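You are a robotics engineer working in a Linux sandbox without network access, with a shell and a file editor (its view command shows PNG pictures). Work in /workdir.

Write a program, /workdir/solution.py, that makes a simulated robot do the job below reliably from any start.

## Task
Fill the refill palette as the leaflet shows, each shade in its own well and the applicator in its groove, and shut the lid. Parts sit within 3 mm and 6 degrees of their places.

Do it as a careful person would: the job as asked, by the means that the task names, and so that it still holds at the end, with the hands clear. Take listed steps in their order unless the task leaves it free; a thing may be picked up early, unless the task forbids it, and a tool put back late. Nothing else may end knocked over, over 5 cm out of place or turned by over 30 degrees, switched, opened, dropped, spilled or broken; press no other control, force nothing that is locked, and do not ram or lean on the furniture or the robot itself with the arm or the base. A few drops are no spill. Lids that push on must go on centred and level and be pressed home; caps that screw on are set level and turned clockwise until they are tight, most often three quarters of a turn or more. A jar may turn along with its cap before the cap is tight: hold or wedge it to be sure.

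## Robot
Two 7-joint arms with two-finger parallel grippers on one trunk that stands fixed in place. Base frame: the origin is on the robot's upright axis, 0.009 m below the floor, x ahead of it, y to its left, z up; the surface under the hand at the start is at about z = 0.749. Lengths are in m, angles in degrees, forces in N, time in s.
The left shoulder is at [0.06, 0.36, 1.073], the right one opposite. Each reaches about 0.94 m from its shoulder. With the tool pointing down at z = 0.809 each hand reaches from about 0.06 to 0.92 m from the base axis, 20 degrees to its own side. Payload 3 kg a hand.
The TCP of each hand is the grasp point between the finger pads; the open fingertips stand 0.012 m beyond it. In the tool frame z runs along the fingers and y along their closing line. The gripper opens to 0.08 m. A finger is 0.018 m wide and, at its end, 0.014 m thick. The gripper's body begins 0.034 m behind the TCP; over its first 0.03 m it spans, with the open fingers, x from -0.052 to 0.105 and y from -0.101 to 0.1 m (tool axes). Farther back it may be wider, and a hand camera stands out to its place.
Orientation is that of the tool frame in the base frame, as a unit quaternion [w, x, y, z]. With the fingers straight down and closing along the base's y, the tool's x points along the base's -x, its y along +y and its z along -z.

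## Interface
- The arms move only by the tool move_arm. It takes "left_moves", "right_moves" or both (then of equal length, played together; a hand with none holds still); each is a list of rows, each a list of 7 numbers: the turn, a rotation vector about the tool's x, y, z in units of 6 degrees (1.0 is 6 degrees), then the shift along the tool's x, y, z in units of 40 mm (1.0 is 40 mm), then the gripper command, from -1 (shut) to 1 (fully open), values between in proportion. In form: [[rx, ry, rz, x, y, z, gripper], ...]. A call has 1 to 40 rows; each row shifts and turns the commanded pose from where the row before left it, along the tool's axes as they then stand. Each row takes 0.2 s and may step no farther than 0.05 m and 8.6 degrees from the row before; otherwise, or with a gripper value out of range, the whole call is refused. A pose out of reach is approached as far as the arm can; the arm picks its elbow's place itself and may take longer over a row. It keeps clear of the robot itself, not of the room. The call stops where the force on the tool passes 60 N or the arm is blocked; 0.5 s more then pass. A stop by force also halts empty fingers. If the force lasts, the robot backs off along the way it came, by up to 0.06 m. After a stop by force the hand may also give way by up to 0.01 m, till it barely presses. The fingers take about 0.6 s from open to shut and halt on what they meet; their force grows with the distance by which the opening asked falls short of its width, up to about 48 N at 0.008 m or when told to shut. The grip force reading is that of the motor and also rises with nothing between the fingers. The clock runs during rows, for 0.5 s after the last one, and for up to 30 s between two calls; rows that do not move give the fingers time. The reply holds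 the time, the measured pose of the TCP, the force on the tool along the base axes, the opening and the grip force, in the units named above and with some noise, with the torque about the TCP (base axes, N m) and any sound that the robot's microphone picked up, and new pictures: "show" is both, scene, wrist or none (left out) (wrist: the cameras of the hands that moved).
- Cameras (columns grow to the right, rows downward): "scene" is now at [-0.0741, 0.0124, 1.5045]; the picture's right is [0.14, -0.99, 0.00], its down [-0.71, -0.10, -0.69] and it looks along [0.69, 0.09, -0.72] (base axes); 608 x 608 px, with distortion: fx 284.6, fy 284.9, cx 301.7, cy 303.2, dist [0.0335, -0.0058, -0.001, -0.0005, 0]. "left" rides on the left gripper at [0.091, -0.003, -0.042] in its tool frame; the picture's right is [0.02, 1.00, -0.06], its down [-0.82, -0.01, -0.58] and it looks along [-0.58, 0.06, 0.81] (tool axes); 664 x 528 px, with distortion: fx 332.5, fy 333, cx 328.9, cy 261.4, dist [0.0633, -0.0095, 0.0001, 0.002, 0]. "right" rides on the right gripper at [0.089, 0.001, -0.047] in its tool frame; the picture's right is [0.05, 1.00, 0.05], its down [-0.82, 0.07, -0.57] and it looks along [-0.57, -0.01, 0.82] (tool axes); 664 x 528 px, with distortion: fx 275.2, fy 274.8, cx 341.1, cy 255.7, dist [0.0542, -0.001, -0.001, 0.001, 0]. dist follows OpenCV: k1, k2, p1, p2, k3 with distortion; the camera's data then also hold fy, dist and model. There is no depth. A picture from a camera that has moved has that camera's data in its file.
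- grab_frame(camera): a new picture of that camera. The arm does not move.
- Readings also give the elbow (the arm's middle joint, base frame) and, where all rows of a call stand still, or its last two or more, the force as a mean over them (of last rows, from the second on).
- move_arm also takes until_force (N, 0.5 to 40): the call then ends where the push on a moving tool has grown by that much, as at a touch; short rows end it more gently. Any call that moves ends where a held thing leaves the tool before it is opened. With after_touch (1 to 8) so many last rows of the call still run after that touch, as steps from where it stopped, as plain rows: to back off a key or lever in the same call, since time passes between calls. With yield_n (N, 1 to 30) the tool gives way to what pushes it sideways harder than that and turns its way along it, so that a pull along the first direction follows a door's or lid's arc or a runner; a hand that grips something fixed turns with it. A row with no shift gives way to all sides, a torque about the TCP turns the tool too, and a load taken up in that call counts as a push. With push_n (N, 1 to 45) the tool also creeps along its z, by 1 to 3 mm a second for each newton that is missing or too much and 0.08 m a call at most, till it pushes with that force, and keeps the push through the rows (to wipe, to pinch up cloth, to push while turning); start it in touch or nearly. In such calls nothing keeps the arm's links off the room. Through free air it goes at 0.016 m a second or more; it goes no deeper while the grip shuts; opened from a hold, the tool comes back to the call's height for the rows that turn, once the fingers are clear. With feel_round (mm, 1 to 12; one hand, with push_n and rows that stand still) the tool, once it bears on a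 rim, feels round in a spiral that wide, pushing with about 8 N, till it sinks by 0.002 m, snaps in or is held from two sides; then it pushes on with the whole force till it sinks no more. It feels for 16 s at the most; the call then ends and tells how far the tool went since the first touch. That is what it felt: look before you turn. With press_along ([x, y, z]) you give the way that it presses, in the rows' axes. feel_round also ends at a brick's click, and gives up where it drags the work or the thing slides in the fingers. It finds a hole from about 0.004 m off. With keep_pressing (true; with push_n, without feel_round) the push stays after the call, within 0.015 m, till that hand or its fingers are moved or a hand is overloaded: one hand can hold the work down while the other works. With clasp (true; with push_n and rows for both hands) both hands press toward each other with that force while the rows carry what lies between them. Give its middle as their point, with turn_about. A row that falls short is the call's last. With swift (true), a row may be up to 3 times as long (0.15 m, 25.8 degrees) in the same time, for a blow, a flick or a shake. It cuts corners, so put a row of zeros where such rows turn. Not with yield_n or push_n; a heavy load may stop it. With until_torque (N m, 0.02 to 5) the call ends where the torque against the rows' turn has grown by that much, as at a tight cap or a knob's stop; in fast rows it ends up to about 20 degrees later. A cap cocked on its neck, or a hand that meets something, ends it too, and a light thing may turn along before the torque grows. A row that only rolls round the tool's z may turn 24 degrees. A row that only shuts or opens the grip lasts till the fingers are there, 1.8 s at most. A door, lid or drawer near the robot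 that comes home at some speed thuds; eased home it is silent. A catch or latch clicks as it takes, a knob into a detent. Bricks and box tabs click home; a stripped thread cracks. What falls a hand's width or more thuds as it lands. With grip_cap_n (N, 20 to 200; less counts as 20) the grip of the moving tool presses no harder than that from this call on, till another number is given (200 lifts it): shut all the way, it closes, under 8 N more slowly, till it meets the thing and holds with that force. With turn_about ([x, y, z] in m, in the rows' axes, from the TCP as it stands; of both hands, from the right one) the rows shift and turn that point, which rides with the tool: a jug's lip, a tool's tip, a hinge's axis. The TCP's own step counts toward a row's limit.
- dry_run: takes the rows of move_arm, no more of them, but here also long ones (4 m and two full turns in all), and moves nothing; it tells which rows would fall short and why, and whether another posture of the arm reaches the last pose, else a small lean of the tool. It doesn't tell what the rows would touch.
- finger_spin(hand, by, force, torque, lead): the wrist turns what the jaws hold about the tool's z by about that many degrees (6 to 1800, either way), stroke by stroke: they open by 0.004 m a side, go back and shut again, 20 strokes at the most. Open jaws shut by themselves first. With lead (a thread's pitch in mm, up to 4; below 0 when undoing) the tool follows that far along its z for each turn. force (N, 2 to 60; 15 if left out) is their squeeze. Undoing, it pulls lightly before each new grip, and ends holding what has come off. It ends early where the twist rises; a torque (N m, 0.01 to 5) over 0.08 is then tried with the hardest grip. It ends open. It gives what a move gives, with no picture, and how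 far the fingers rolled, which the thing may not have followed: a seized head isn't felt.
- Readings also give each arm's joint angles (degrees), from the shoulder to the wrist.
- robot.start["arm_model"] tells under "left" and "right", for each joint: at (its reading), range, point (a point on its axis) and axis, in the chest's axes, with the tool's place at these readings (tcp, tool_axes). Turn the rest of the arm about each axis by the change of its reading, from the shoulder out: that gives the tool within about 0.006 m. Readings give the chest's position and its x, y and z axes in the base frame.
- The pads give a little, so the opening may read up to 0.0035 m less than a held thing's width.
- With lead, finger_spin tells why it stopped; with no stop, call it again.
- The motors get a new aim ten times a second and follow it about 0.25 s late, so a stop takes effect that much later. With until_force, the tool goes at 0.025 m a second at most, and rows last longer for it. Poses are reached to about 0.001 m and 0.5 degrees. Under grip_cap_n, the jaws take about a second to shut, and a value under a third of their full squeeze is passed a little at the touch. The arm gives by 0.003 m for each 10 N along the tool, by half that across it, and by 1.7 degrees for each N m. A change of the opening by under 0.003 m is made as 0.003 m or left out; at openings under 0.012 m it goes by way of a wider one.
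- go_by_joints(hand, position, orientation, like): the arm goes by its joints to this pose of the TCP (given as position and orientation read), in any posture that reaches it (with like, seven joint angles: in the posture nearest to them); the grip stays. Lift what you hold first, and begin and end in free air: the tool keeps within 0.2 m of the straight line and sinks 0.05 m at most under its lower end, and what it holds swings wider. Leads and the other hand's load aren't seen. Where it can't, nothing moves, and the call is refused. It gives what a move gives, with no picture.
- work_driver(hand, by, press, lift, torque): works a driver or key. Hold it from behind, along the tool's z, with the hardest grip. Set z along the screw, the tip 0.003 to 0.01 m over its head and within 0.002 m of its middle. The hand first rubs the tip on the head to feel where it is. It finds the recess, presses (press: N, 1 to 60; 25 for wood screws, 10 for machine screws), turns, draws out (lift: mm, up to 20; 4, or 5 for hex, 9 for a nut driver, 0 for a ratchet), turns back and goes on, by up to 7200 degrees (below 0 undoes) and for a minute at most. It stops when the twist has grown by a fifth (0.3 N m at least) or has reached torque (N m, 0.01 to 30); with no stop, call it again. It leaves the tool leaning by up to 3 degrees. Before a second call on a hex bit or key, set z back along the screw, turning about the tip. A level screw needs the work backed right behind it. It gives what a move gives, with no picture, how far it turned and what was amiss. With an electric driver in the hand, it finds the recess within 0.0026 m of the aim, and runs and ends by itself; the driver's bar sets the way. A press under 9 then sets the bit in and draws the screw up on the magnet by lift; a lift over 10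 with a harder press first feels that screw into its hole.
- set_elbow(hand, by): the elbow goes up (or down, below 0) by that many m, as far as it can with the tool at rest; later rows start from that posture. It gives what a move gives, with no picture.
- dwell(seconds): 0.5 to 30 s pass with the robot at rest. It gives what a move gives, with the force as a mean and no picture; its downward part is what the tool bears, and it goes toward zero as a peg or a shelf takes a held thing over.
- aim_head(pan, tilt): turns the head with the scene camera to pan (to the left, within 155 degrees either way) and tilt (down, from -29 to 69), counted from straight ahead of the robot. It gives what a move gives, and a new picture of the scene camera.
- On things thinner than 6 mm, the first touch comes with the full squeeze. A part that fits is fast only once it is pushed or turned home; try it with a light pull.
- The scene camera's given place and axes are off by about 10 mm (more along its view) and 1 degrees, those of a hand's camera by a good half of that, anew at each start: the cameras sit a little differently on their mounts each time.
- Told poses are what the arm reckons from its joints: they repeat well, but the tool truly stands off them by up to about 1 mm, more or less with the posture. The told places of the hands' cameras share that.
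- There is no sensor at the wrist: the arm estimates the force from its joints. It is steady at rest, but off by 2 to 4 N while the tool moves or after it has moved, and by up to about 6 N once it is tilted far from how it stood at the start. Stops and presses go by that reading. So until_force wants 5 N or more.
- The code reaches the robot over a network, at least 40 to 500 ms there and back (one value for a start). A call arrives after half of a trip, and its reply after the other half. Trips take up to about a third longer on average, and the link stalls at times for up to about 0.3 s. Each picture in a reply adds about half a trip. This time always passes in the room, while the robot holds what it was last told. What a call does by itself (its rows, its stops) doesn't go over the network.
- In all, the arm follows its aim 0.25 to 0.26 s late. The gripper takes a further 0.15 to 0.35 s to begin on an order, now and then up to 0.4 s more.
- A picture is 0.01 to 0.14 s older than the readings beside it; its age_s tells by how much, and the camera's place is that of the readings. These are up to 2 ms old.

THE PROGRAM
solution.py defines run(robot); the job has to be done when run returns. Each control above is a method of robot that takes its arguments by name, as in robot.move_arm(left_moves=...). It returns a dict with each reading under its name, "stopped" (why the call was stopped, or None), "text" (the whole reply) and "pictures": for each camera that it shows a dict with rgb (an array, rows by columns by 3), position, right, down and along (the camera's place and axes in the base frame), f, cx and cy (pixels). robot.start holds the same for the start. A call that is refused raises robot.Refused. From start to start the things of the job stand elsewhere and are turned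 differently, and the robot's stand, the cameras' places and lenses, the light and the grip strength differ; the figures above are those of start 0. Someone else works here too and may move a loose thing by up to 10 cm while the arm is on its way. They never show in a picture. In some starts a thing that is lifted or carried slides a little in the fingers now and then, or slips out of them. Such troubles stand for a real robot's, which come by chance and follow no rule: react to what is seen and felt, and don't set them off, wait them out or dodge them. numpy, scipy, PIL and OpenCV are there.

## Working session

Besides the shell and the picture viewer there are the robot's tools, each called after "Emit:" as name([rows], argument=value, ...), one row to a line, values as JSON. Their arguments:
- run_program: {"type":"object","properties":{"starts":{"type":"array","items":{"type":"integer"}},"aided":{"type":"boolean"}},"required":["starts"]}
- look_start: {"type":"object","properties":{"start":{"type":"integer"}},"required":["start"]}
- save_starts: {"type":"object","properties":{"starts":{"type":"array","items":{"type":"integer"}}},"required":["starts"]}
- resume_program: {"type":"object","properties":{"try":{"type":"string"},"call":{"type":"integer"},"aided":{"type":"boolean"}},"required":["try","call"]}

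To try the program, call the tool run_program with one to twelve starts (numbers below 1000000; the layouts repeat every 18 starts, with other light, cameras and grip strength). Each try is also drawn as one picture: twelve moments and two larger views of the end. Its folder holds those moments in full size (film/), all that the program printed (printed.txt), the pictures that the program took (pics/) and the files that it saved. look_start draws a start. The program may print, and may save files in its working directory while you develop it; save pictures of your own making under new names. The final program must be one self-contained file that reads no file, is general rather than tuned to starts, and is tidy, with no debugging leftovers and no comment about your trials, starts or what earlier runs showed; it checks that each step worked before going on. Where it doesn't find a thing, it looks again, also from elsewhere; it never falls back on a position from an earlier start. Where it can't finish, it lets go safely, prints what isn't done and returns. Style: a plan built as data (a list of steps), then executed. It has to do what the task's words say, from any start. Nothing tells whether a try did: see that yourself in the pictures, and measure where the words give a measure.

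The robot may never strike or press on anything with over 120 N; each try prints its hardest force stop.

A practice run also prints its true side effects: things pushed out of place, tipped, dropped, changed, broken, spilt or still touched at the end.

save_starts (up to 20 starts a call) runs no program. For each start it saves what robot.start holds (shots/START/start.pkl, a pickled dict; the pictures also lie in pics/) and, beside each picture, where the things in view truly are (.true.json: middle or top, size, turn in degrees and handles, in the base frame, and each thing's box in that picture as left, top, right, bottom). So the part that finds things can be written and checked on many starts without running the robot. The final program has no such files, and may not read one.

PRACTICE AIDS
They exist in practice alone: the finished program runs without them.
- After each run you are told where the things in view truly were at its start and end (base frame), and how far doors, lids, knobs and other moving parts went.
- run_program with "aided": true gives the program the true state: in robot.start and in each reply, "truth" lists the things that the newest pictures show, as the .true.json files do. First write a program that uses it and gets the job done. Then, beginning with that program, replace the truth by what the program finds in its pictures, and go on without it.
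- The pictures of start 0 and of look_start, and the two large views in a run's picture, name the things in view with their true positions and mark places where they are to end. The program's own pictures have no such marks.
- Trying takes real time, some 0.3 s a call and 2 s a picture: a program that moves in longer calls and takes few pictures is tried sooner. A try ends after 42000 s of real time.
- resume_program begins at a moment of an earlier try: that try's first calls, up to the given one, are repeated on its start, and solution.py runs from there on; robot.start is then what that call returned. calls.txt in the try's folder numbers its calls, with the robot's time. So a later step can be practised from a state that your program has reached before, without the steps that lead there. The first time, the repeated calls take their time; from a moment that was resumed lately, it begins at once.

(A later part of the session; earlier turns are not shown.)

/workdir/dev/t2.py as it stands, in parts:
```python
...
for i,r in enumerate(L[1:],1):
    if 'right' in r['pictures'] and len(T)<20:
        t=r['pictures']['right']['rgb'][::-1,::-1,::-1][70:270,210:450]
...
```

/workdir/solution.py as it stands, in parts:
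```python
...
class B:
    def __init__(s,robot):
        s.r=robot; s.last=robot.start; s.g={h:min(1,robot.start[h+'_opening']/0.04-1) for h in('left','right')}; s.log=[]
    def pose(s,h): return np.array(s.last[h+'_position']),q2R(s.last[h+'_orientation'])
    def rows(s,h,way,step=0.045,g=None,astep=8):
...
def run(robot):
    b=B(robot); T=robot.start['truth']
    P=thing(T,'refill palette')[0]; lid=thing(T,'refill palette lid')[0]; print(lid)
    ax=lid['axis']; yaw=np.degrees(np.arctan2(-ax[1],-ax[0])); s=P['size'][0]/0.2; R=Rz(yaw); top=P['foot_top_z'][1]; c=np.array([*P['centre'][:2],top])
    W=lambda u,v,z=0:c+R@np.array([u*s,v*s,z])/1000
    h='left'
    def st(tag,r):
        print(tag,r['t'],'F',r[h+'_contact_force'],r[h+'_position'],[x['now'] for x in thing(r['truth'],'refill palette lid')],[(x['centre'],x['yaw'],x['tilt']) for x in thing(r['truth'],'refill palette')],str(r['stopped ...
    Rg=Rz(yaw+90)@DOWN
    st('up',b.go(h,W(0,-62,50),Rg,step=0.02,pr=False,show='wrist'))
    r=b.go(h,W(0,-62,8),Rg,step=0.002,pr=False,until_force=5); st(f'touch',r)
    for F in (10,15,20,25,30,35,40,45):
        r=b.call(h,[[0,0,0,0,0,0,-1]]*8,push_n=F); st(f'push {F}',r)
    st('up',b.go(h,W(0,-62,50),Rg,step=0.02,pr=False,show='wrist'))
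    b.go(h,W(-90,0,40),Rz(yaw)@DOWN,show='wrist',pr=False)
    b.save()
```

View /workdir/dev/a.png

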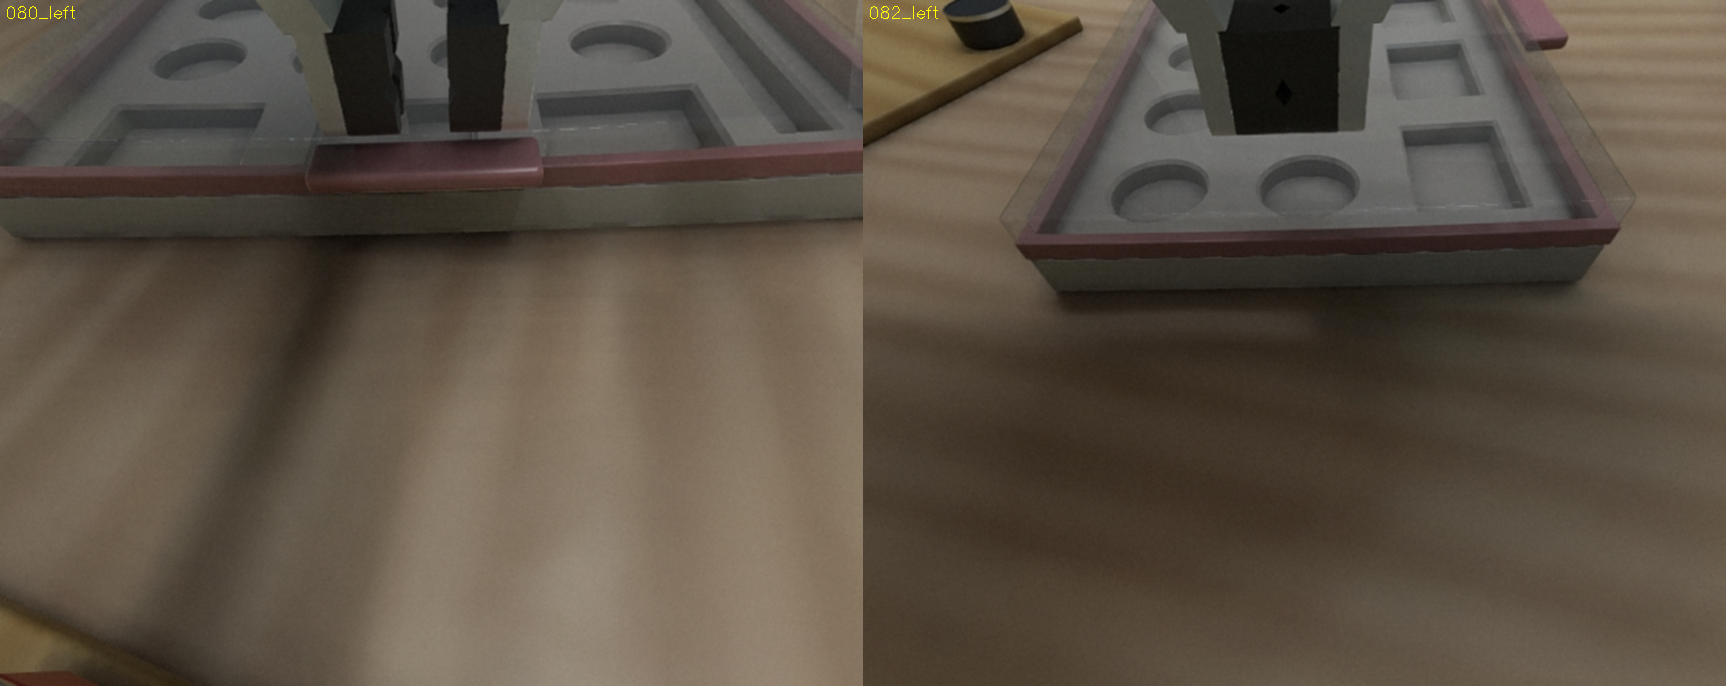

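```bash
cd /workdir && df -h . | tail -1 && mkdir -p src
cat > src/a_geometry.py <<'E'
"""Fill the refill palette as its leaflet shows and shut the lid.

The hand cameras find the palette, are calibrated on it, read the leaflet and find the
parts. From that a plan is built as a list of steps. Every step checks its outcome; after
a failed step the robot looks again and plans the rest anew.

Lengths are in metres and angles in degrees. A pose is (x, y, z, lean about x, lean about
y, yaw). A hand's frame sits at the TCP with z up the hand, y along the closing line and
x away from the camera. Sizes of things are nominal; their common scale is measured.
"""
from dataclasses import dataclass, field
from itertools import product

import cv2
import numpy as np
from scipy.optimize import least_squares, linear_sum_assignment
from scipy.spatial.transform import Rotation

MM = 0.001


@dataclass(frozen=True)
class Shape:
    """A kind of part: half its size, and its seats in the palette as (u, v, yaw)."""
    half: tuple
    seats: tuple
    turns: tuple = (0, 180)


# The palette's frame sits in the middle of its top; u runs to the groove, v to the hinge.
ROUND = Shape((13 * MM, 13 * MM, 6 * MM),
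              tuple((u * MM, v * MM, 0) for v in (42, 0) for u in (-72, -30, 12, 54)),
              tuple(range(0, 360, 15)))
OBLONG = Shape((19 * MM, 13 * MM, 6 * MM), tuple((u * MM, -42 * MM, 0) for u in (-65, -9, 47)))
STICK = Shape((50 * MM, 5.25 * MM, 5.25 * MM), ((84 * MM, 0, 90),))
BASE_HALF = np.array([100, 68, 6]) * MM
WELL_DEPTH = 6 * MM
HINGE = 70 * MM
LID_LENGTH = 138 * MM
LID_HEIGHT = 13 * MM
TAB_LENGTH = 10 * MM
TAB_HALF_WIDTH = 22 * MM
LEAFLET_HALF = np.array([210, 162]) * MM

FINGERTIP = 12 * MM
FINGER_HALF_WIDTH = 9 * MM
FINGER_THICKNESS = 14 * MM
FULL_OPENING = 80 * MM


class Setback(Exception):
    """A step did not come out as planned."""


# ---------------------------------------------------------------- geometry

def unit(vectors):
    return vectors / np.maximum(np.linalg.norm(vectors, axis=-1, keepdims=True), 1e-12)


def wrapped(angles, period=360):
    return (angles + period / 2) % period - period / 2


def frames(poses):
    """The 4 x 4 frames of one or many poses."""
    poses = np.asarray(poses, float)
    flat = poses.reshape(-1, 6)
    lean = Rotation.from_rotvec(flat[:, 3:] * [1, 1, 0], degrees=True)
    yaw = Rotation.from_rotvec(flat[:, 3:] * [0, 0, 1], degrees=True)
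    result = np.tile(np.eye(4), (len(flat), 1, 1))
    result[:, :3, :3] = lean.as_matrix() @ yaw.as_matrix()
    result[:, :3, 3] = flat[:, :3]
    return result.reshape(*poses.shape[:-1], 4, 4)


def frame(x=0.0, y=0.0, z=0.0, lean_x=0.0, lean_y=0.0, yaw=0.0):
    return frames([x, y, z, lean_x, lean_y, yaw])


def poses_of(matrices):
    """The poses of one or many 4 x 4 frames."""
    up = matrices[..., :3, 2]
    poses = np.zeros((*up.shape[:-1], 6))
    poses[..., :3] = matrices[..., :3, 3]
    tilt = np.degrees(np.arccos(np.clip(up[..., 2:], -1, 1)))
    poses[..., 3:5] = unit(np.stack([1e-9 - up[..., 1], up[..., 0]], -1)) * tilt
    rest = np.swapaxes(frames(poses)[..., :3, :3], -1, -2) @ matrices[..., :3, :3]
    poses[..., 5] = np.degrees(np.arctan2(rest[..., 1, 0], rest[..., 0, 0]))
    return poses


def carried(matrices, points):
    """Points given in one or many frames, in the frames' parent."""
    turned = np.asarray(points) @ np.swapaxes(matrices[..., :3, :3], -1, -2)
    return turned + matrices[..., None, :3, 3]


def within(matrix, points):
    """Points given in a frame's parent, in the frame."""
    return (points - matrix[:3, 3]) @ matrix[:3, :3]


def raised(poses, by):
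    result = np.array(poses, float)
    result[..., 2] += by
    return result


def tilt_of(poses):
    return np.linalg.norm(poses[..., 3:5], axis=-1)


def stepped(waypoints, shift, turn):
    """Poses along the waypoints, the first left out, at most so far apart."""
    result = []
    for start, end in zip(waypoints, waypoints[1:]):
        change = np.asarray(end) - start
        need = max(np.linalg.norm(change[:3]) / shift, (tilt_of(change) + abs(change[5])) / turn)
        count = max(1, int(np.ceil(need)))
        result += [start + change * (i + 1) / count for i in range(count)]
    return np.array(result)


def box_surface(low, high, spacing):
    """Points on the faces of a box."""
    axes = [np.linspace(a, b, int(np.ceil((b - a) / spacing)) + 1) for a, b in zip(low, high)]
    grid = np.stack(np.meshgrid(*axes), -1).reshape(-1, 3)
    return grid[(np.isclose(grid, low) | np.isclose(grid, high)).any(1)]


@dataclass
class Solid:
    """A box, or a cylinder about its z."""
    matrix: np.ndarray
    half: np.ndarray
    cylinder: bool = False

    def distance(self, points):
        local = np.abs(within(self.matrix, points))
        if self.cylinder:
            local[..., 0], local[..., 1] = np.hypot(local[..., 0], local[..., 1]), 0
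        beyond = local - self.half
        return np.linalg.norm(np.maximum(beyond, 0), axis=-1) + np.minimum(beyond.max(-1), 0)


# ---------------------------------------------------------------- what is on the table

@dataclass(eq=False)
class Part:
    """A refill or the applicator. Its pose is None while it is not known."""
    name: str
    shape: Shape
    seat: tuple
    pose: np.ndarray = None
    colour: np.ndarray = None
    seated: bool = False
    face_down: bool = False
    setbacks: int = 0
    failed_grips: list = field(default_factory=list)


@dataclass
class Scene:
    """The palette (pose of its top, scale, lid angle), the leaflet and the parts."""
    palette: np.ndarray
    scale: float
    lid: float = None
    leaflet: np.ndarray = None
    leaflet_scale: float = 1.0
    parts: list = field(default_factory=list)
    free_spots: list = field(default_factory=list)

    @property
    def table(self):
        return self.palette[2] - 2 * BASE_HALF[2] * self.scale

    def half(self, part):
        return np.array(part.shape.half) * self.scale

    def seat_frame(self, part):
        u, v, yaw = part.seat
        height = part.shape.half[2] - WELL_DEPTH
        return frames(self.palette) @ frame(*np.array([u, v, height]) * self.scale, yaw=yaw)

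    def lid_frame(self, angle):
        """On the hinge, with the lid along -y and its outer face toward +z."""
        return frames(self.palette) @ frame(y=HINGE * self.scale, lean_x=-angle)

    def base_solid(self):
        half = BASE_HALF * self.scale
        return Solid(frames(self.palette) @ frame(z=-half[2]), half)

    def lid_solids(self, angle):
        if angle is None:
            return [solid for any_angle in range(0, 150, 10) for solid in self.lid_solids(any_angle)]
        solids = []
        for width, length in (BASE_HALF[0], LID_LENGTH), (TAB_HALF_WIDTH, LID_LENGTH + TAB_LENGTH):
            half = np.array([width, length / 2, LID_HEIGHT / 2]) * self.scale
            solids.append(Solid(self.lid_frame(angle) @ frame(0, -half[1], half[2]), half))
        return solids

    def leaflet_solids(self):
        """The leaflet's face with the stand behind it."""
        if self.leaflet is None:
            return []
        half = np.append(LEAFLET_HALF * self.leaflet_scale, 80 * MM)
        return [Solid(self.leaflet @ frame(z=-half[2]), half)]

    def part_solid(self, part):
        matrix = self.seat_frame(part) if part.seated else frames(part.pose)
        return Solid(matrix, self.half(part), part.shape is ROUND)

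    def part_solids(self, but=None):
        return [self.part_solid(part) for part in self.parts
                if part is not but and part.pose is not None]

    def obstacles(self, but=None):
        return self.lid_solids(self.lid) + self.leaflet_solids() + self.part_solids(but)


def gap_to(solids, points, limit=30 * MM):
    """For each set of points, its least distance to the solids, up to the limit."""
    gaps = np.full(points.shape[:-1], limit)
    for solid in solids:
        extent = np.abs(solid.matrix[:3, :3]) @ solid.half + limit
        near = np.abs(points[..., 2] - solid.matrix[2, 3]) < extent[2]
        near[near] = (np.abs(points[near] - solid.matrix[:3, 3]) < extent).all(-1)
        gaps[near] = np.minimum(gaps[near], solid.distance(points[near]))
    return gaps.min(-1)


E
cat > src/b_arm.py <<'E'
# ---------------------------------------------------------------- arms

TOOL_AXES = np.array([-1.0, 1.0, -1.0])
UPPER_ARM, FOREARM, FOREARM_KINK = 0.3266, 0.3928, 12.1
WRIST_HEIGHT, WRIST_OFFSET = 0.207, 0.088
LONGEST_SPAN = 0.706
ROLL_PLAY = 145
FAST, STEADY, SLOW, FEELING = 0.22, 0.12, 0.05, 0.01
LIGHT_TOUCH = 6
LIGHT_GRIP = 20


class Arm:
    """One arm: its reach, the room its hand takes, and its moves."""

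    def __init__(self, robot, name):
        self.robot, self.name = robot, name
        self.side = 1 if name == "left" else -1
        self.shoulder = np.add(robot.start["chest position"], [0.06, 0.36 * self.side, 0])
        self.rest = np.array([0.40, 0.48 * self.side, 1.06, 0, 0, 0])
        self.mount = np.zeros(6)
        self.load = None
        self.load_pose = None
        self.read(robot.start)
        self.aperture = min(self.opening, FULL_OPENING)
        lens = within(frames(self.pose), robot.start["pictures"][name]["position"]) / MM
        boxes = [((-46, -106, 30), (46, 106, 115), 12),
                 ((lens[0] - 28, lens[1] - 28, min(lens[2] - 18, 30)), (-46, lens[1] + 28, 105), 12),
                 ((-75, -75, 115), (75, 75, 270), 25)]
        self.body = np.vstack([box_surface(*box) for box in boxes]) * MM

    def read(self, reply):
        self.reply = reply
        w, x, y, z = reply[self.name + "_orientation"]
        matrix = frame(*reply[self.name + "_position"])
        matrix[:3, :3] = Rotation.from_quat([x, y, z, w]).as_matrix() * TOOL_AXES
        self.pose = self.poses_for(matrix)
        self.opening = reply[self.name + "_opening"]

    def posture(self, poses):
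        """With the elbow up: the wrist's place from the shoulder, its bend and its roll."""
        matrices = frames(poses * [1, 1, 1, 1, 1, 0])
        up = matrices[..., :3, 2]
        wrist = flange = poses[..., :3] + WRIST_HEIGHT * up - self.shoulder
        for _ in range(4):
            span = np.linalg.norm(wrist, axis=-1, keepdims=True)
            out = wrist / span
            cosine = (span ** 2 + FOREARM ** 2 - UPPER_ARM ** 2) / (2 * span * FOREARM)
            dip = np.arccos(np.clip(cosine, -1, 1)) + np.radians(FOREARM_KINK)
            forearm = out * np.cos(dip) + unit(out * out[..., 2:] - [0, 0, 1]) * np.sin(dip)
            along = (forearm * up).sum(-1, keepdims=True)
            ahead = unit(forearm - along * up)
            ahead = np.where((ahead * out).sum(-1, keepdims=True) < 0, -ahead, ahead)
            wrist = flange - WRIST_OFFSET * ahead
        bend = np.degrees(np.arctan2((forearm * ahead).sum(-1), -along[..., 0]))
        heading = np.arctan2((ahead * matrices[..., :3, 1]).sum(-1), (ahead * matrices[..., :3, 0]).sum(-1))
        return wrist, bend, poses[..., 5] - np.degrees(heading) + 45 * self.side

    def poses_for(self, matrices):
        """The poses of hand frames, each yaw wound into the wrist's range."""
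        poses = poses_of(matrices)
        roll = self.posture(poses)[2]
        poses[..., 5] += wrapped(roll) - roll
        return poses

    def strain(self, poses):
        """How awkward the poses are; infinite where they are out of reach."""
        wrist, bend, roll = self.posture(poses)
        span = np.linalg.norm(wrist, axis=-1)
        cost = (np.maximum(span - 0.67, 0) / 0.025) ** 2 + (roll / 130) ** 4 + np.maximum(22 - bend, 0) / 8
        return np.where((span < LONGEST_SPAN) & (bend > 10) & (np.abs(roll) < ROLL_PLAY), cost, np.inf)

    @staticmethod
    def fingers(opening):
        width, inner = FINGER_HALF_WIDTH, opening / 2
        tip = box_surface((-width, inner, -FINGERTIP), (width, inner + FINGER_THICKNESS, 8 * MM), 4 * MM)
        root = box_surface((-width, inner, 14 * MM), (width, inner + 24 * MM, 34 * MM), 9 * MM)
        return np.vstack([tip, root, tip * [1, -1, 1], root * [1, -1, 1]])

    def bulk(self, poses):
        """Points on the gripper's body, its camera and the wrist, at each of the poses."""
        wrist = self.posture(poses)[0] + self.shoulder
        ball = unit(box_surface((-1, -1, -1), (1, 1, 1), 0.5)) * 75 * MM
        return np.concatenate([carried(frames(poses), self.body), wrist[..., None, :] + ball], -2)

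    def hull(self, poses, opening):
        """Points on the whole hand at each of the poses."""
        return np.concatenate([carried(frames(poses), self.fingers(opening)), self.bulk(poses)], -2)

    def row(self, turn=(0, 0, 0), shift=(0, 0, 0)):
        """A row of move_arm from a turn and a shift in the hand's frame."""
        grip = np.clip(2 * self.aperture / FULL_OPENING - 1, -1, 1)
        return np.concatenate([TOOL_AXES * turn / 6, TOOL_AXES * shift / 0.04, [grip]]).tolist()

    def send(self, rows, **options):
        """Play rows; tells whether they ended at a touch that was asked for."""
        self.read(self.robot.move_arm(**{self.name + "_moves": rows}, **options))
        reason = self.reply["stopped"]
        if reason and "as much as was asked" not in reason:
            raise Setback(reason.split(";")[0])
        return bool(reason)

    def move(self, waypoints, speed=FAST, feel=None):
        """Go through the waypoints; with feel, only up to a touch of that force, which is told."""
        poses = stepped([self.pose, *waypoints], speed * 0.2, 8)
        matrices = frames(np.vstack([self.pose, poses]))
        rows = [self.row(Rotation.from_matrix(step[:3, :3]).as_rotvec(degrees=True), step[:3, 3])
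                for step in np.linalg.inv(matrices[:-1]) @ matrices[1:]]
        options = {"until_force": feel} if feel else {}
        for first in range(0, len(rows), 40):
            if self.send(rows[first:first + 40], **options):
                return True
        if np.linalg.norm(self.pose[:3] - poses[-1, :3]) > 10 * MM:
            raise Setback(f"the {self.name} hand fell short of its goal")
        return False

    def settle(self, pose):
        """Go to a nearby pose and take out what the arm lags behind it."""
        for _ in range(3):
            self.move([pose], SLOW)
            if np.linalg.norm(self.pose[:2] - pose[:2]) < 0.6 * MM:
                return

    def grip(self, aperture):
        self.aperture = aperture
        self.send([self.row()], grip_cap_n=LIGHT_GRIP)

    def look(self):
        self.read(self.robot.grab_frame(camera=self.name))
        return View(self.reply["pictures"][self.name], self)


# ---------------------------------------------------------------- ways and grips

TALLEST_PART = 19 * MM
HOVER = 36 * MM
RELEASE_PLAY = 3.5 * MM


def route(scene, arm, goal, others=()):
    """Waypoints of a short free way to the goal; a load is kept low."""
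    solids = scene.obstacles(but=arm.load) + [scene.base_solid(), *others]
    opening = max(arm.opening, arm.aperture)
    load = np.zeros((0, 3))
    if arm.load:
        half = scene.half(arm.load)
        load = carried(frames(arm.load_pose), box_surface(-half, half, 8 * MM))

    def gaps(poses):
        return gap_to(solids, np.concatenate([arm.hull(poses, opening), carried(frames(poses), load)], -2))

    start = arm.pose
    ends = np.array([start, goal])
    end_gaps = gaps(ends) - 1.5 * MM
    ways = []
    offsets = np.arange(-3, 4) * 0.06
    for lift in 0, 0.025, 0.06, 0.11, 0.17, 0.24:
        height = max(ends[:, 2].max(), ends[:, 2].min() + lift)
        first, last = raised(ends, height - ends[:, 2])
        ways.append([start, first, last, goal])
        for dx, dy, share in product(offsets, offsets, (0.5, 0, 1)):
            middle = first + (last - first) * share
            middle[:2] = (first[:2] + last[:2]) / 2 + [dx, dy]
            ways.append([start, first, middle, last, goal])
    weights = [1, 1, 4 if arm.load else 0.5]
    ways.sort(key=lambda way: np.linalg.norm(np.diff(way, axis=0)[:, :3] * weights, axis=1).sum() + 0.01 * len(way))
    for wanted in 12 * MM, 4 * MM:
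        for way in ways:
            for shift, turn in (0.08, 60), (0.012, 7):
                poses = stepped(way, shift, turn)
                apart = np.linalg.norm(poses[:, None, :3] - ends[:, :3], axis=-1)
                needed = np.minimum(end_gaps + np.maximum(apart - 0.03, 0) / 4, wanted).min(1)
                needed = np.minimum(needed, 4 * MM) if arm.load else needed
                if np.isinf(arm.strain(poses[apart.min(1) > 0.03])).any() or (gaps(poses) < needed).any():
                    break
            else:
                return way[1:]
    raise Setback(f"no free way for the {arm.name} hand")


def free_poses(scene, arm, poses, gap=10 * MM):
    """Those of the poses that the open hand can take."""
    poses = poses[np.isfinite(arm.strain(poses))]
    hull = arm.hull(poses, FULL_OPENING)
    high = hull[..., 2].min(-1) > scene.table + TALLEST_PART + gap
    return poses[high & (gap_to(scene.obstacles(), hull) > gap)]


def grips_on(scene, part):
    """The ways to hold a part: hand frames in its frame, as taken and as held, with widths and costs."""
    half = scene.half(part)
    turns = (0, 90, 180, 270) if part.shape is OBLONG else part.shape.turns
    shifts, rolls = ((-21, 0, 21), (0, -10, 10)) if part.shape is STICK else ((0,), (0,))
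    taken, held, widths, costs = [], [], [], []
    for turn, shift, pitch, roll, shallow in product(turns, shifts, (0, -10, 10, -20, 20, -28, 28), rolls, (0, 1)):
        pinch = frame(shift * MM * scene.scale, 0, half[2] - 3.5 * MM, yaw=turn)
        depth = 2 * half[2] - (7.5 + 2.6 * shallow + abs(pitch) / 14) * MM + (part.shape is STICK) * MM
        hand = frame(lean_y=pitch) @ frame(z=FINGERTIP - depth)
        taken.append(pinch @ frame(z=abs(roll) / 6 * MM, lean_x=roll) @ hand)
        held.append(pinch @ hand)
        widths.append(2 * half[0 if turn % 180 == 90 else 1])
        costs.append((pitch / 12) ** 2 + abs(roll) / 3 + 3 * shallow)
    return np.array(taken), np.array(held), np.array(widths), np.array(costs)


def working_cost(scene, arm, part, poses, openings, least_gap):
    """The cost of coming down to each pose at a part; infinite where there is no room."""
    keys, inverse = np.unique(np.round(np.column_stack([poses, openings]), 5) + 0.0, axis=0, return_inverse=True)
    poses, openings = keys[:, :6], keys[:, 6]
    costs = arm.strain(poses)
    solids = scene.obstacles(but=part)
    for opening in np.unique(openings):
        chosen = np.isfinite(costs) & (openings == opening)
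        hull = arm.hull(poses[chosen], opening)
        gap = np.minimum(gap_to(solids, hull), gap_to(solids, hull + [0, 0, HOVER]))
        ground = np.minimum(hull[..., 2].min(-1) - scene.table, gap_to([scene.base_solid()], hull))
        crowding = (np.maximum(7 * MM - gap, 0) / (3.5 * MM)) ** 2
        costs[chosen] += np.where((gap > least_gap) & (ground > 0.2 * MM), crowding, np.inf)
    return costs[inverse.ravel()]


def release_poses(scene, arm, matrices, floor):
    """The hand poses of these frames, raised where the fingertips would reach under the floor."""
    poses = arm.poses_for(matrices)
    lowest = carried(matrices, arm.fingers(2 * ROUND.half[1] * scene.scale)[::3])[..., 2].min(-1)
    return raised(poses, np.maximum(floor + 0.8 * MM - lowest, 0))


@dataclass
class Transfer:
    """How one hand takes a part to a target."""
    cost: float
    arm: Arm
    grip: np.ndarray
    pick: np.ndarray
    place: np.ndarray
    width: float
    opening: float


def pick_options(scene, arm, part, taken, widths):
    """For each grip: the hand's pose, the opening to come down with, and the cost."""
    picks = arm.poses_for(frames(part.pose) @ taken)
    plays = np.array([13, 7]) * MM
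    costs = np.array([working_cost(scene, arm, part, picks, widths + play, 0.5 * MM) for play in plays])
    costs[1] += 2
    cost = costs.min(0) + (tilt_of(picks) / 25) ** 2
    for yaw in part.failed_grips:
        cost += 5 * (np.abs(wrapped(picks[:, 5] - yaw, 180)) < 35)
    return picks, widths + plays[costs.argmin(0)], cost


def best_transfer(scene, arms, part, target, floor, turns):
    """The easiest way to bring a part to a target frame, at any of its turns; None without one."""
    taken, held, widths, grip_costs = grips_on(scene, part)
    targets = np.array([target @ frame(yaw=turn) for turn in turns])
    options = []
    for arm in arms:
        picks, openings, pick_costs = pick_options(scene, arm, part, taken, widths)
        usable = np.flatnonzero(np.isfinite(pick_costs))
        if not len(usable):
            continue
        index = np.repeat(usable, len(turns))
        places = release_poses(scene, arm, (targets @ held[usable, None]).reshape(-1, 4, 4), floor)
        costs = working_cost(scene, arm, part, places, widths[index] + RELEASE_PLAY, -1.5 * MM)
        costs += (grip_costs + pick_costs + np.abs(picks[:, 5] - arm.pose[5]) / 150)[index]
        costs += np.abs(places[:, 5] - picks[index, 5]) / 120
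        best = costs.argmin()
        if np.isfinite(costs[best]):
            i = index[best]
            options.append(Transfer(costs[best], arm, taken[i], picks[i], places[best], widths[i], openings[i]))
    return min(options, key=lambda option: option.cost, default=None)


def transfer_to_seat(scene, arms, part):
    return best_transfer(scene, arms, part, scene.seat_frame(part), scene.palette[2], part.shape.turns)


def transfer_aside(scene, arms, part):
    """A way to lay a part on a free spot near the robot; None without one."""
    rim = box_surface((-1, -1, 0), (1, 1, 1), 1)
    rim = rim[(rim[:, 2] == 0) & rim.any(1)] * (BASE_HALF * scene.scale + 55 * MM)
    beside = carried(frames(scene.palette), rim) * [1, 1, 0] + [0, 0, scene.table]
    solids = scene.lid_solids(None) + scene.leaflet_solids() + scene.part_solids() + [scene.base_solid()]
    column = np.outer(np.arange(12) * 0.01, [0, 0, 1])
    room = scene.half(part)[0] + 25 * MM

    def remoteness(spot):
        return max(np.linalg.norm(spot - arm.shoulder) for arm in arms)

    for spot in sorted(scene.free_spots, key=remoteness)[:3] + sorted(beside, key=remoteness):
        if gap_to(solids, spot + column, 2 * room) > min(room, 50 * MM):
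            target = frame(*spot) @ frame(z=scene.half(part)[2])
            transfer = best_transfer(scene, arms, part, target, spot[2], range(0, 360, 45))
            if transfer:
                return transfer
    return None


@dataclass
class Sweep:
    """How a shut hand swings the lid: poses to come in, to push along, and to leave."""
    cost: float
    arm: Arm
    entry: np.ndarray
    arc: np.ndarray
    leave: np.ndarray


def lid_contact(scene, arm, attitude, edge, inward, angle, face):
    """The hand pose whose fingers bear on the lid's outer (1) or inner (-1) face at an edge.

    Also gives the slant of the fingers against the push, at which they would slide off.
    """
    lid = scene.lid_frame(angle)
    turn = lid[:3, :3].T @ attitude[:3, :3]
    pointing = -turn[:, 2]
    slant = np.arctan2(face * pointing[2], pointing @ inward)
    origin = edge * scene.scale + inward * (12 - 7 * np.sin(slant)) * MM - pointing * FINGERTIP
    points = origin + arm.fingers(0) @ turn.T
    over = points[(points - edge * scene.scale) @ inward > -2 * MM, 2]
    origin[2] += LID_HEIGHT * scene.scale - over.min() if face > 0 else -over.max()
    return frame(*carried(lid, [origin])[0]) @ attitude, np.degrees(slant)


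def lid_holds(scene, upright):
    """Where fingers can push the lid, as (hand attitude, point on an edge, direction inward)."""
    heading = frame(yaw=scene.palette[5])
    end = LID_LENGTH + (TAB_LENGTH if not upright else 8 * MM)
    for lean, yaw in product((0, -12, 12) if upright else (0, -15, 15, -30, 30), (90, -90)):
        yield heading @ frame(lean_x=lean, yaw=yaw), np.array([0, -end, 0]), np.array([0, 1, 0])
    if upright:
        return
    for side, swing, spin in product((-1, 1), (0, -20, 20, -35, 35), (0, -35, 35)):
        attitude = heading @ frame(yaw=90 + 90 * side + swing) @ frame(lean_y=-60, yaw=spin)
        yield attitude, np.array([side * BASE_HALF[0], 18 * MM - LID_LENGTH, 0]), np.array([-side, 0, 0])


def best_sweep(scene, arms, goal, upright=False):
    """The easiest way to swing the lid to an angle; None without one."""
    face = 1 if goal < scene.lid else -1
    count = int(abs(goal - scene.lid) / 7) + 2
    angles = np.concatenate([[scene.lid + 8 * face], np.linspace(scene.lid, goal, count), [goal + 5 * face]])
    lids = [scene.lid_solids(angle) for angle in np.clip(angles, *sorted([scene.lid, goal]))]
    solids = scene.leaflet_solids() + scene.part_solids() + [scene.base_solid()]
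    options = []
    for arm, (attitude, edge, inward) in product(arms, lid_holds(scene, upright)):
        matrices, slants = zip(*[lid_contact(scene, arm, attitude, edge, inward, angle, face) for angle in angles])
        back = frame(z=45 * MM)
        poses = arm.poses_for(np.array([matrices[0] @ back, *matrices, matrices[-1] @ back]))
        strain = arm.strain(poses).max()
        if np.isinf(strain) or np.ptp(poses[:, 5]) > 180 or max(slants) > 62:
            continue
        hull = arm.hull(poses, 0)
        gap = min(gap_to(solids, hull).min(), hull[..., 2].min() - scene.table - 8 * MM,
                  *[gap_to(lid, bulk) for lid, bulk in zip(lids, arm.bulk(poses[1:-1]))])
        if gap > 2 * MM:
            cost = strain + (max(*slants, 0) / 40) ** 2 + tilt_of(poses[0]) / 25 + max(12 * MM - gap, 0) / (5 * MM)
            options.append(Sweep(cost, arm, poses[:2], poses[2:-2], poses[-2:]))
    return min(options, key=lambda option: option.cost, default=None)


E
```

```text
/dev/vda        252G  1.7G   80G   3% /
```

```bash
cd /workdir && python3 - <<'E'
import json,glob
D={}
for f in glob.glob('shots/*/pics/*.true.json'):
    s=int(f.split('/')[1])%18
    for x in json.load(open(f))['things']:
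        if x['name'] not in('refill palette','eyeshadow refill','bronzer refill','blush refill','highlighter refill','applicator','shade board','refill palette lid'):
            D[s,x['name']]=(x['centre'],x['size'],x['yaw'])
for k in sorted(D): print(k,D[k])
E
```

```text
(no output)
```

```bash
cd /workdir && cat > dev/hooks.py <<'E'
# ---- dev hooks
import pickle as _pk, time as _time
np.set_printoptions(suppress=True,precision=4,linewidth=200)
class Rec:
    """wraps the robot, logs all replies"""
    def __init__(s,robot):
        s._r=robot; s.start=robot.start; s.Refused=robot.Refused; s.truth={}; s.tag=''
        s._f=open('log.pkl','wb'); s._note('start',{},robot.start)
    def _note(s,name,k,r):
        if 'truth' in r: s.T=r['truth']
        _pk.dump((name,k,dict(r),s.tag),s._f); s._f.flush()
    def __getattr__(s,name):
        f=getattr(s._r,name)
        def g(**k):
            r=f(**k); s._note(name,k,r); return r
        return g
def thing(T,n): return [x for x in T if x['name']==n]
def true_scene(T):
    P=thing(T,'refill palette')[0]; lid=thing(T,'refill palette lid')
    yaw=P['yaw']
    if lid:
        d=np.subtract(lid[0]['handles'][0],P['centre'])
        if lid[0]['now']>130: yaw=yaw+np.clip(wrapped(np.degrees(np.arctan2(d[1],d[0]))-90-yaw),-.5,.5)
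    sc=Scene(np.array([*P['centre'][:2],P['foot_top_z'][1],0,0,yaw]),(P['size'][0]+P['size'][1])/0.336,lid[0]['now'] if lid else 140)
    for L in thing(T,'palette leaflet'):
        sc.leaflet=frame(*L['centre'],yaw=L['yaw'])@frame(lean_x=55); sc.leaflet_scale=L['size'][0]/0.42
    n={ROUND:0,OBLONG:0,STICK:0}
    for x in T:
        sh=ROUND if x['name']=='eyeshadow refill' else OBLONG if x['name'].endswith(' refill') else STICK if x['name']=='applicator' else None
        if sh:
            sc.parts.append(Part(x['name'][:5]+str(n[sh]),sh,sh.seats[n[sh]],np.array([*x['centre'],0,0,0 if sh is ROUND else x['yaw']+90*(sh is STICK)]))); n[sh]+=1
            sc.parts[-1].tilt=x['tilt']
    return sc
E
cat > dev/e5.py <<'E'
class View:
    def __init__(s,p,a): pass
def run(robot):
    robot=Rec(robot)
    arms=[Arm(robot,'left'),Arm(robot,'right')]
    for a in arms: a.move([a.rest])
    robot.tag='scene'; robot.grab_frame(camera='scene')
    robot.tag='overview'
    for a in arms:
        a.move([np.array([0.57,0.15*a.side,1.09,0,0,0])]); a.look()
    for a in arms: a.move([a.rest])
    sc=true_scene(robot.T); print('leaflet',thing(robot.T,'palette leaflet'),len(sc.parts))
    def go(a,p): a.move(route(sc,a,p))
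    for a in arms:
        robot.tag='calib'
        az=np.degrees(np.arctan2(*(sc.palette[:2]-a.shoulder[:2])[::-1]))
        for turn,h,fw,lat in (0,.20,.03,0),(70*a.side,.13,0,0),(0,.07,-.03,0.0),(-70*a.side,.20,0,.05),(-135*a.side,.13,0,0):
            c=np.array([frame(*sc.palette[:3],yaw=az)@frame(-back,0,h+up,yaw=turn)@frame(fw,lat) for back in (0,.04,.08,.12,.16) for up in(0,.05,.1)])
            c=free_poses(sc,a,a.poses_for(c))
            if len(c): go(a,c[0]); a.look()
            else: print('no calib view',a.name,turn)
        robot.tag='touch'
        c=a.poses_for(np.array([frames(sc.palette)@frame(u*sc.scale,v*sc.scale,FINGERTIP+0.04,yaw=y)@frame(lean_y=l) for l in (0,-15,15) for u in(-.009,-.051,.033) for v in (-.021,.021) for y in(90,-90,0,180)]))
        c=free_poses(sc,a,c)
        if len(c):
            a.aperture=0.02; go(a,c[0]); a.move([raised(c[0],-.03)],SLOW); a.move([raised(c[0],-.05)],FEELING,feel=5)
            print('touch',a.name,round((a.hull(a.pose,a.opening)[:,2].min()-sc.palette[2])*1000,1),c[0][3:]); a.move([c[0]]); a.aperture=0.08
        robot.tag='survey'
        for x,y in (0.60,.25),(0.78,.22):
            c=np.array([[x-b,sc.palette[1]+a.side*y,sc.table+.22+up,0,0,0] for b in(0,.03,.06,.09) for up in (0,.05)])
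            go(a,free_poses(sc,a,c)[0]); a.look()
        if sc.leaflet is not None and a.name=='right':
            robot.tag='leaflet'
            p=carried(sc.leaflet,[[.135*sc.leaflet_scale,-.085*sc.leaflet_scale,0]])[0]; y=np.degrees(np.arctan2(sc.leaflet[1,1],sc.leaflet[0,1]))
            c=free_poses(sc,a,a.poses_for(np.array([frame(*p,yaw=y)@frame(-d,0,d*.75+.03,lean_y=-15) for d in(.09,.11,.13,.15,.18,.22)])))
            if len(c): go(a,c[0]); a.look()
        for p in sc.parts:
            t0=_time.time(); t=transfer_to_seat(sc,arms,p)
            if a.name=='left': print(p.name,'%.1fs'%(_time.time()-t0),t and (t.arm.name[0],round(float(t.cost),1),int(tilt_of(t.pick))),end='; ')
            if t and t.arm is a:
                robot.tag='close '+p.name
                hover=raised(t.pick,HOVER)
                c=free_poses(sc,a,np.array([hover+[*carried(frame(yaw=hover[5]),[d])[0],0,0,0] for d in[(.06,0,.05),(.03,.05,.05),(.03,-.05,.05),(0,.05,.05),(0,-.05,.05),(0,0,.07),(-.03,0,.09)]]))
                if len(c): a.aperture=0.08; go(a,c[0]); a.look()
                a.aperture=t.opening; go(a,hover); a.look()
        a.aperture=0.08; go(a,a.rest)
    print()
    for goal,upright in (60,0),(138,0),(45,0),(5,1):
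        robot.tag='lid'; robot.grab_frame(camera='scene'); lf=sc.leaflet; sc=true_scene(robot.T); sc.leaflet=lf
        t0=_time.time(); w=best_sweep(sc,arms,goal,upright)
        if not w: print('no sweep',goal); break
        a=w.arm; a.aperture=0
        go(a,w.entry[0]); a.move(w.entry[1:],SLOW); a.move(w.arc,SLOW); a.move(w.leave,SLOW)
        sc.lid=goal; go(a,a.rest); robot.grab_frame(camera='scene')
        s2=true_scene(robot.T)
        print('sweep',goal,a.name,round(w.cost,1),w.arc[0][3:].round(),'->',s2.lid,((s2.palette-sc.palette)*[1e3,1e3,1e3,1,1,1]).round(1)[[0,1,5]])
E
cat src/a_geometry.py src/b_arm.py dev/hooks.py dev/e5.py > solution.py
cat > dev/t3.py <<'E'
import sys,pickle,json,time; sys.path.insert(0,'..')
from solution import *
class R: pass
for s in range(18):
    r=R(); r.start=pickle.load(open(f'../shots/{s}/start.pkl','rb'))
    arms=[Arm(r,'left'),Arm(r,'right')]
    sc=true_scene(json.load(open(f'../shots/{s}/pics/000_scene.true.json'))['things'])
    if s==0: print([a.posture(a.pose) for a in arms],len(arms[0].body),len(arms[0].fingers(0)))
    t0=time.time();out=[]
    for p in sc.parts:
        t=transfer_to_seat(sc,arms,p); out.append(t and f'{t.arm.name[0]}{t.cost:.0f}/{tilt_of(t.pick):.0f}')
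        if t: route(sc,t.arm,raised(t.pick,HOVER))
    t1=time.time(); w=best_sweep(sc,arms,45)
    print(s,'%.1f %.1f'%(t1-t0,time.time()-t1),*out,w and (w.arm.name,w.cost.round(1).item(),w.arc[0][3:].round()))
E
cd dev && python3 t3.py
```

```text
[(array([ 0.4405, -0.0325,  0.1679]), np.float64(55.582671309580824), np.float64(49.10742150694702)), (array([0.4794, 0.0953, 0.1244]), np.float64(51.83677263115454), np.float64(-56.35243916627772))] 1164 352
0 4.9 0.4 r1/0 l4/20 r1/0 None r0/0 l1/0 None r0/0 l1/0 r1/0 None r3/0 ('left', 1.8, array([-30.,  -3., -84.]))
1 4.9 0.4 l0/0 r1/0 r0/0 l0/0 l0/0 l0/0 l0/0 r0/0 l2/10 l0/0 r1/0 r2/0 None
2 5.3 0.5 l2/10 l0/0 r1/10 r1/0 r1/0 l0/0 r0/0 r2/10 r1/0 l1/0 r1/0 r2/0 NoneTraceback (most recent call last):
  File "/workdir/dev/t3.py", line 12, in <module>
    if t: route(sc,t.arm,raised(t.pick,HOVER))
          ~~~~~^^^^^^^^^^^^^^^^^^^^^^^^^^^^^^^
  File "/workdir/dev/../solution.py", line 410, in route
    raise Setback(f"no free way for the {arm.name} hand")
solution.Setback: no free way for the left hand
```

```bash
cd /workdir/dev && cat > t4.py <<'E'
import sys,pickle,json,time; sys.path.insert(0,'..')
from solution import *
class R: pass
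def load(s):
    r=R(); r.start=pickle.load(open(f'../shots/{s}/start.pkl','rb'))
    return [Arm(r,'left'),Arm(r,'right')],true_scene(json.load(open(f'../shots/{s}/pics/000_scene.true.json'))['things'])
arms,sc=load(1)
arm=arms[0]
for att,e,i in list(lid_holds(sc,0))[10:25]:
    o=[]
    for a in (140,90,45):
        m,sl=lid_contact(sc,arm,att,e,i,a,1); p=arm.poses_for(m); w,b,ro=arm.posture(p)
        o.append('sl%.0f sp%.2f b%.0f r%.0f g%.0f z%.0f|'%(sl,np.linalg.norm(w),b,ro,1e3*gap_to(sc.lid_solids(a),arm.bulk(p)),1e3*(arm.bulk(p)[:,2].min()-sc.table)))
    print(p[3:].round(),*o)
arms,sc=load(3)
for p in sc.parts:
    t=transfer_to_seat(sc,arms,p)
    try: route(sc,t.arm,raised(t.pick,HOVER))
    except Setback: print(p.pose,t.pick,t.arm.pose,[np.linalg.norm(t.arm.posture(raised(t.pick,h))[0]) for h in(0,.1,.2,.3)])
E
python3 t4.py
```

```text
[-60.  -4. -86.] sl24 sp0.68 b68 r-80 g16 z-13| sl-0 sp0.59 b65 r-87 g23 z57| sl-22 sp0.51 b61 r-97 g29 z41|
[ -60.   -4. -121.] sl24 sp0.67 b68 r-115 g18 z-4| sl-0 sp0.59 b65 r-122 g23 z60| sl-22 sp0.51 b61 r-132 g28 z44|
[-60.  -4. -51.] sl24 sp0.68 b68 r-45 g15 z-11| sl-0 sp0.59 b65 r-52 g23 z60| sl-22 sp0.51 b61 r-63 g27 z41|
[ -58.   17. -106.] sl13 sp0.73 b93 r-72 g18 z-11| sl-20 sp0.65 b82 r-86 g26 z57| sl-35 sp0.56 b75 r-96 g30 z40|
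[ -58.   17. -141.] sl13 sp0.73 b93 r-107 g19 z-4| sl-20 sp0.65 b82 r-121 g26 z60| sl-35 sp0.56 b75 r-131 g30 z42|
[-58.  17. -71.] sl13 sp0.73 b93 r-37 g18 z-9| sl-20 sp0.65 b82 r-51 g26 z60| sl-35 sp0.56 b75 r-62 g30 z41|
[-55. -24. -66.] sl35 sp0.64 b50 r-84 g7 z-23| sl20 sp0.56 b49 r-88 g13 z57| sl-10 sp0.47 b49 r-101 g24 z41|
[ -55.  -24. -101.] sl35 sp0.63 b50 r-120 g15 z-8| sl20 sp0.55 b49 r-124 g15 z60| sl-10 sp0.47 b49 r-136 g24 z45|
[-55. -24. -31.] sl35 sp0.64 b50 r-49 g7 z-21| sl20 sp0.56 b49 r-53 g13 z60| sl-10 sp0.47 b49 r-67 g23 z41|
[ -51.   31. -121.] sl5 sp0.78 b105 r-80 g20 z-9| sl-35 sp0.69 b97 r-86 g29 z57| sl-45 sp0.60 b86 r-97 g30 z39|
[ -51.   31. -156.] sl5 sp0.78 b105 r-114 g20 z-3| sl-35 sp0.69 b97 r-122 g28 z60| sl-45 sp0.60 b86 r-133 g30 z41|
[-51.  31. -86.] sl5 sp0.78 b105 r-45 g20 z-8| sl-35 sp0.69 b97 r-51 g28 z60| sl-45 sp0.60 b85 r-63 g30 z40|
[-47. -37. -51.] sl45 sp0.63 b38 r-89 g-3 z-28| sl35 sp0.55 b38 r-92 g3 z57| sl-0 sp0.46 b40 r-106 g21 z45|
[-47. -37. -86.] sl45 sp0.62 b38 r-124 g3 z-15| sl35 sp0.55 b38 r-127 g7 z60| sl-0 sp0.46 b40 r-141 g21 z50|
[-47. -37. -16.] sl45 sp0.63 b38 r-53 g-2 z-25| sl35 sp0.55 b38 r-57 g5 z60| sl-0 sp0.45 b41 r-73 g21 z40|
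[ 0.601 -0.247  0.761  0.     0.     0.   ] [  0.5997  -0.2462   0.7719  -5.      -8.6603 -30.    ] [ 0.4869  0.2204  1.0781  0.     -0.      0.    ] [np.float64(0.6998443303239517), np.float64(0.6909971520806445), np.float64(0.6965275156880042), np.float64(0.7161062894068864)]
[ 0.786 -0.124  0.754  0.     0.     0.   ] [ 0.786  -0.124   0.7643  0.      0.     75.    ] [ 0.5454 -0.2965  1.0844  0.     -0.     -0.1146] [np.float64(0.6829577586305422), np.float64(0.6753659431867371), np.float64(0.6825005599700035), np.float64(0.7039139659803785)]
```

```bash
cd /workdir && python3 - <<'E'
s=open('src/b_arm.py').read()
s=s.replace("""        height = max(ends[:, 2].max(), ends[:, 2].min() + lift)
        first, last = raised(ends, height - ends[:, 2])
""","""        first, last = raised(ends, np.maximum(ends[:, 2].min() + lift - ends[:, 2], 0))
""")
s=s.replace("middle[:2] = (first[:2] + last[:2]) / 2 + [dx, dy]","middle[:3] = (first[:3] + last[:3]) / 2 + [dx, dy, 0]")
s=s.replace("(0, -20, 20, -35, 35), (0, -35, 35)):","(0, -15, 15, -30, 30), (180, 145, -145)):")
open('src/b_arm.py','w').write(s)
E
cat src/a_geometry.py src/b_arm.py dev/hooks.py dev/e5.py > solution.py; cd dev; python3 t3.py | tail -18
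```

```text
0 4.8 0.5 r1/0 l4/20 r1/0 None r0/0 l1/0 None r0/0 l1/0 r1/0 None r3/0 ('left', 1.8, array([-30.,  -3., -84.]))
1 5.1 0.4 l0/0 r1/0 r0/0 l0/0 l0/0 l0/0 l0/0 r0/0 l2/10 l0/0 r1/0 r2/0 ('left', 4.8, array([-60.,  -4.,  94.]))
2 5.2 0.5 l2/10 l0/0 r1/10 r1/0 r1/0 l0/0 r0/0 r2/10 r1/0 l1/0 r1/0 r2/0 ('right', 3.8, array([ 60.,   6., -84.]))
3 4.8 0.4 l0/0 l3/10 l0/0 l1/10 l0/0 r1/0 r0/0 l0/0 r2/0 l0/0 l0/0 r1/0 ('right', 4.9, array([  54.,  -26., -116.]))
4 5.2 0.4 l0/0 l1/0 r0/0 r0/0 l6/20 l1/0 r0/0 r0/0 r1/0 l3/10 r1/0 r2/0 ('left', 3.9, array([-60.,  -1.,  91.]))
5 4.1 0.4 l0/0 l0/0 l2/0 l1/0 r4/20 l0/0 l0/0 r1/10 l1/0 l1/0 r1/0 r1/0 None
6 4.9 0.4 l0/0 l0/0 r0/0 r0/0 r0/0 r0/0 l0/0 l0/0 l1/0 r1/0 l1/0 r1/0 ('right', 4.8, array([  57.,  -17., -107.]))
7 6.0 0.5 r0/0 l0/0 r0/0 l1/0 r1/0 l0/0 r0/0 l1/10 r1/0 l1/0 l0/0 r1/0 ('left', 3.0, array([-60.,   1.,  90.]))
8 5.4 0.5 l2/0 l2/0 r1/0 l2/0 r1/0 r0/0 r0/0 l0/0 l4/10 l2/10 r1/0 r1/0 ('right', 2.3, array([-10., -28., 161.]))
9 6.1 0.5 r0/0 r1/0 r0/0 r0/0 l0/0 l1/10 r0/0 l1/0 l1/0 l1/0 None r2/0 ('left', 2.9, array([-59.,  12.,  78.]))
10 5.5 0.4 r0/0 r0/0 l1/0 l1/0 r0/0 r0/0 r0/0 l5/10 r1/0 r1/0 l1/0 r2/0 ('left', 3.4, array([-60.,  -5.,  95.]))
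11 5.6 0.5 l1/0 l1/10 l0/0 l0/0 None r0/0 l0/0 l0/0 l1/0 r1/0 l2/0 r1/0 ('right', 4.8, array([ 60.,  -3., -93.]))
12 3.9 0.4 r0/0 l1/0 l0/0 None None l1/10 l0/0 r2/10 l1/0 None l1/0 r2/0 ('right', 5.5, array([  57.,  -18., -107.]))
13 3.8 0.4 l0/0 l0/0 None l0/0 l0/0 r2/10 r0/0 r6/20 r1/0 l1/0 l1/0 r1/0 ('left', 5.7, array([-57., -18., 108.]))
14 4.7 0.4 l0/0 r3/10 r0/0 r0/0 l0/0 l12/20 r0/0 r0/0 l1/0 l1/0 r1/0 r0/0 ('left', 4.8, array([-59.,  -9.,  98.]))
15 5.1 0.5 r1/0 l2/0 r2/0 l2/0 l0/0 l0/0 l1/0 l3/10 r1/0 l1/0 None r8/20 ('right', 1.7, array([ -4., -30., 172.]))
16 4.5 0.5 r0/0 r8/20 r1/0 r1/10 r0/0 r0/0 r0/0 l4/10 l1/0 None None r0/0 ('right', 3.2, array([ 60.,  -6., -96.]))
17 4.2 0.4 r10/28 l1/10 l0/0 r1/0 l1/0 l0/0 l0/0 r3/10 l1/0 l1/0 r1/0 r2/0 ('left', 6.5, array([-59., -13., 103.]))
```

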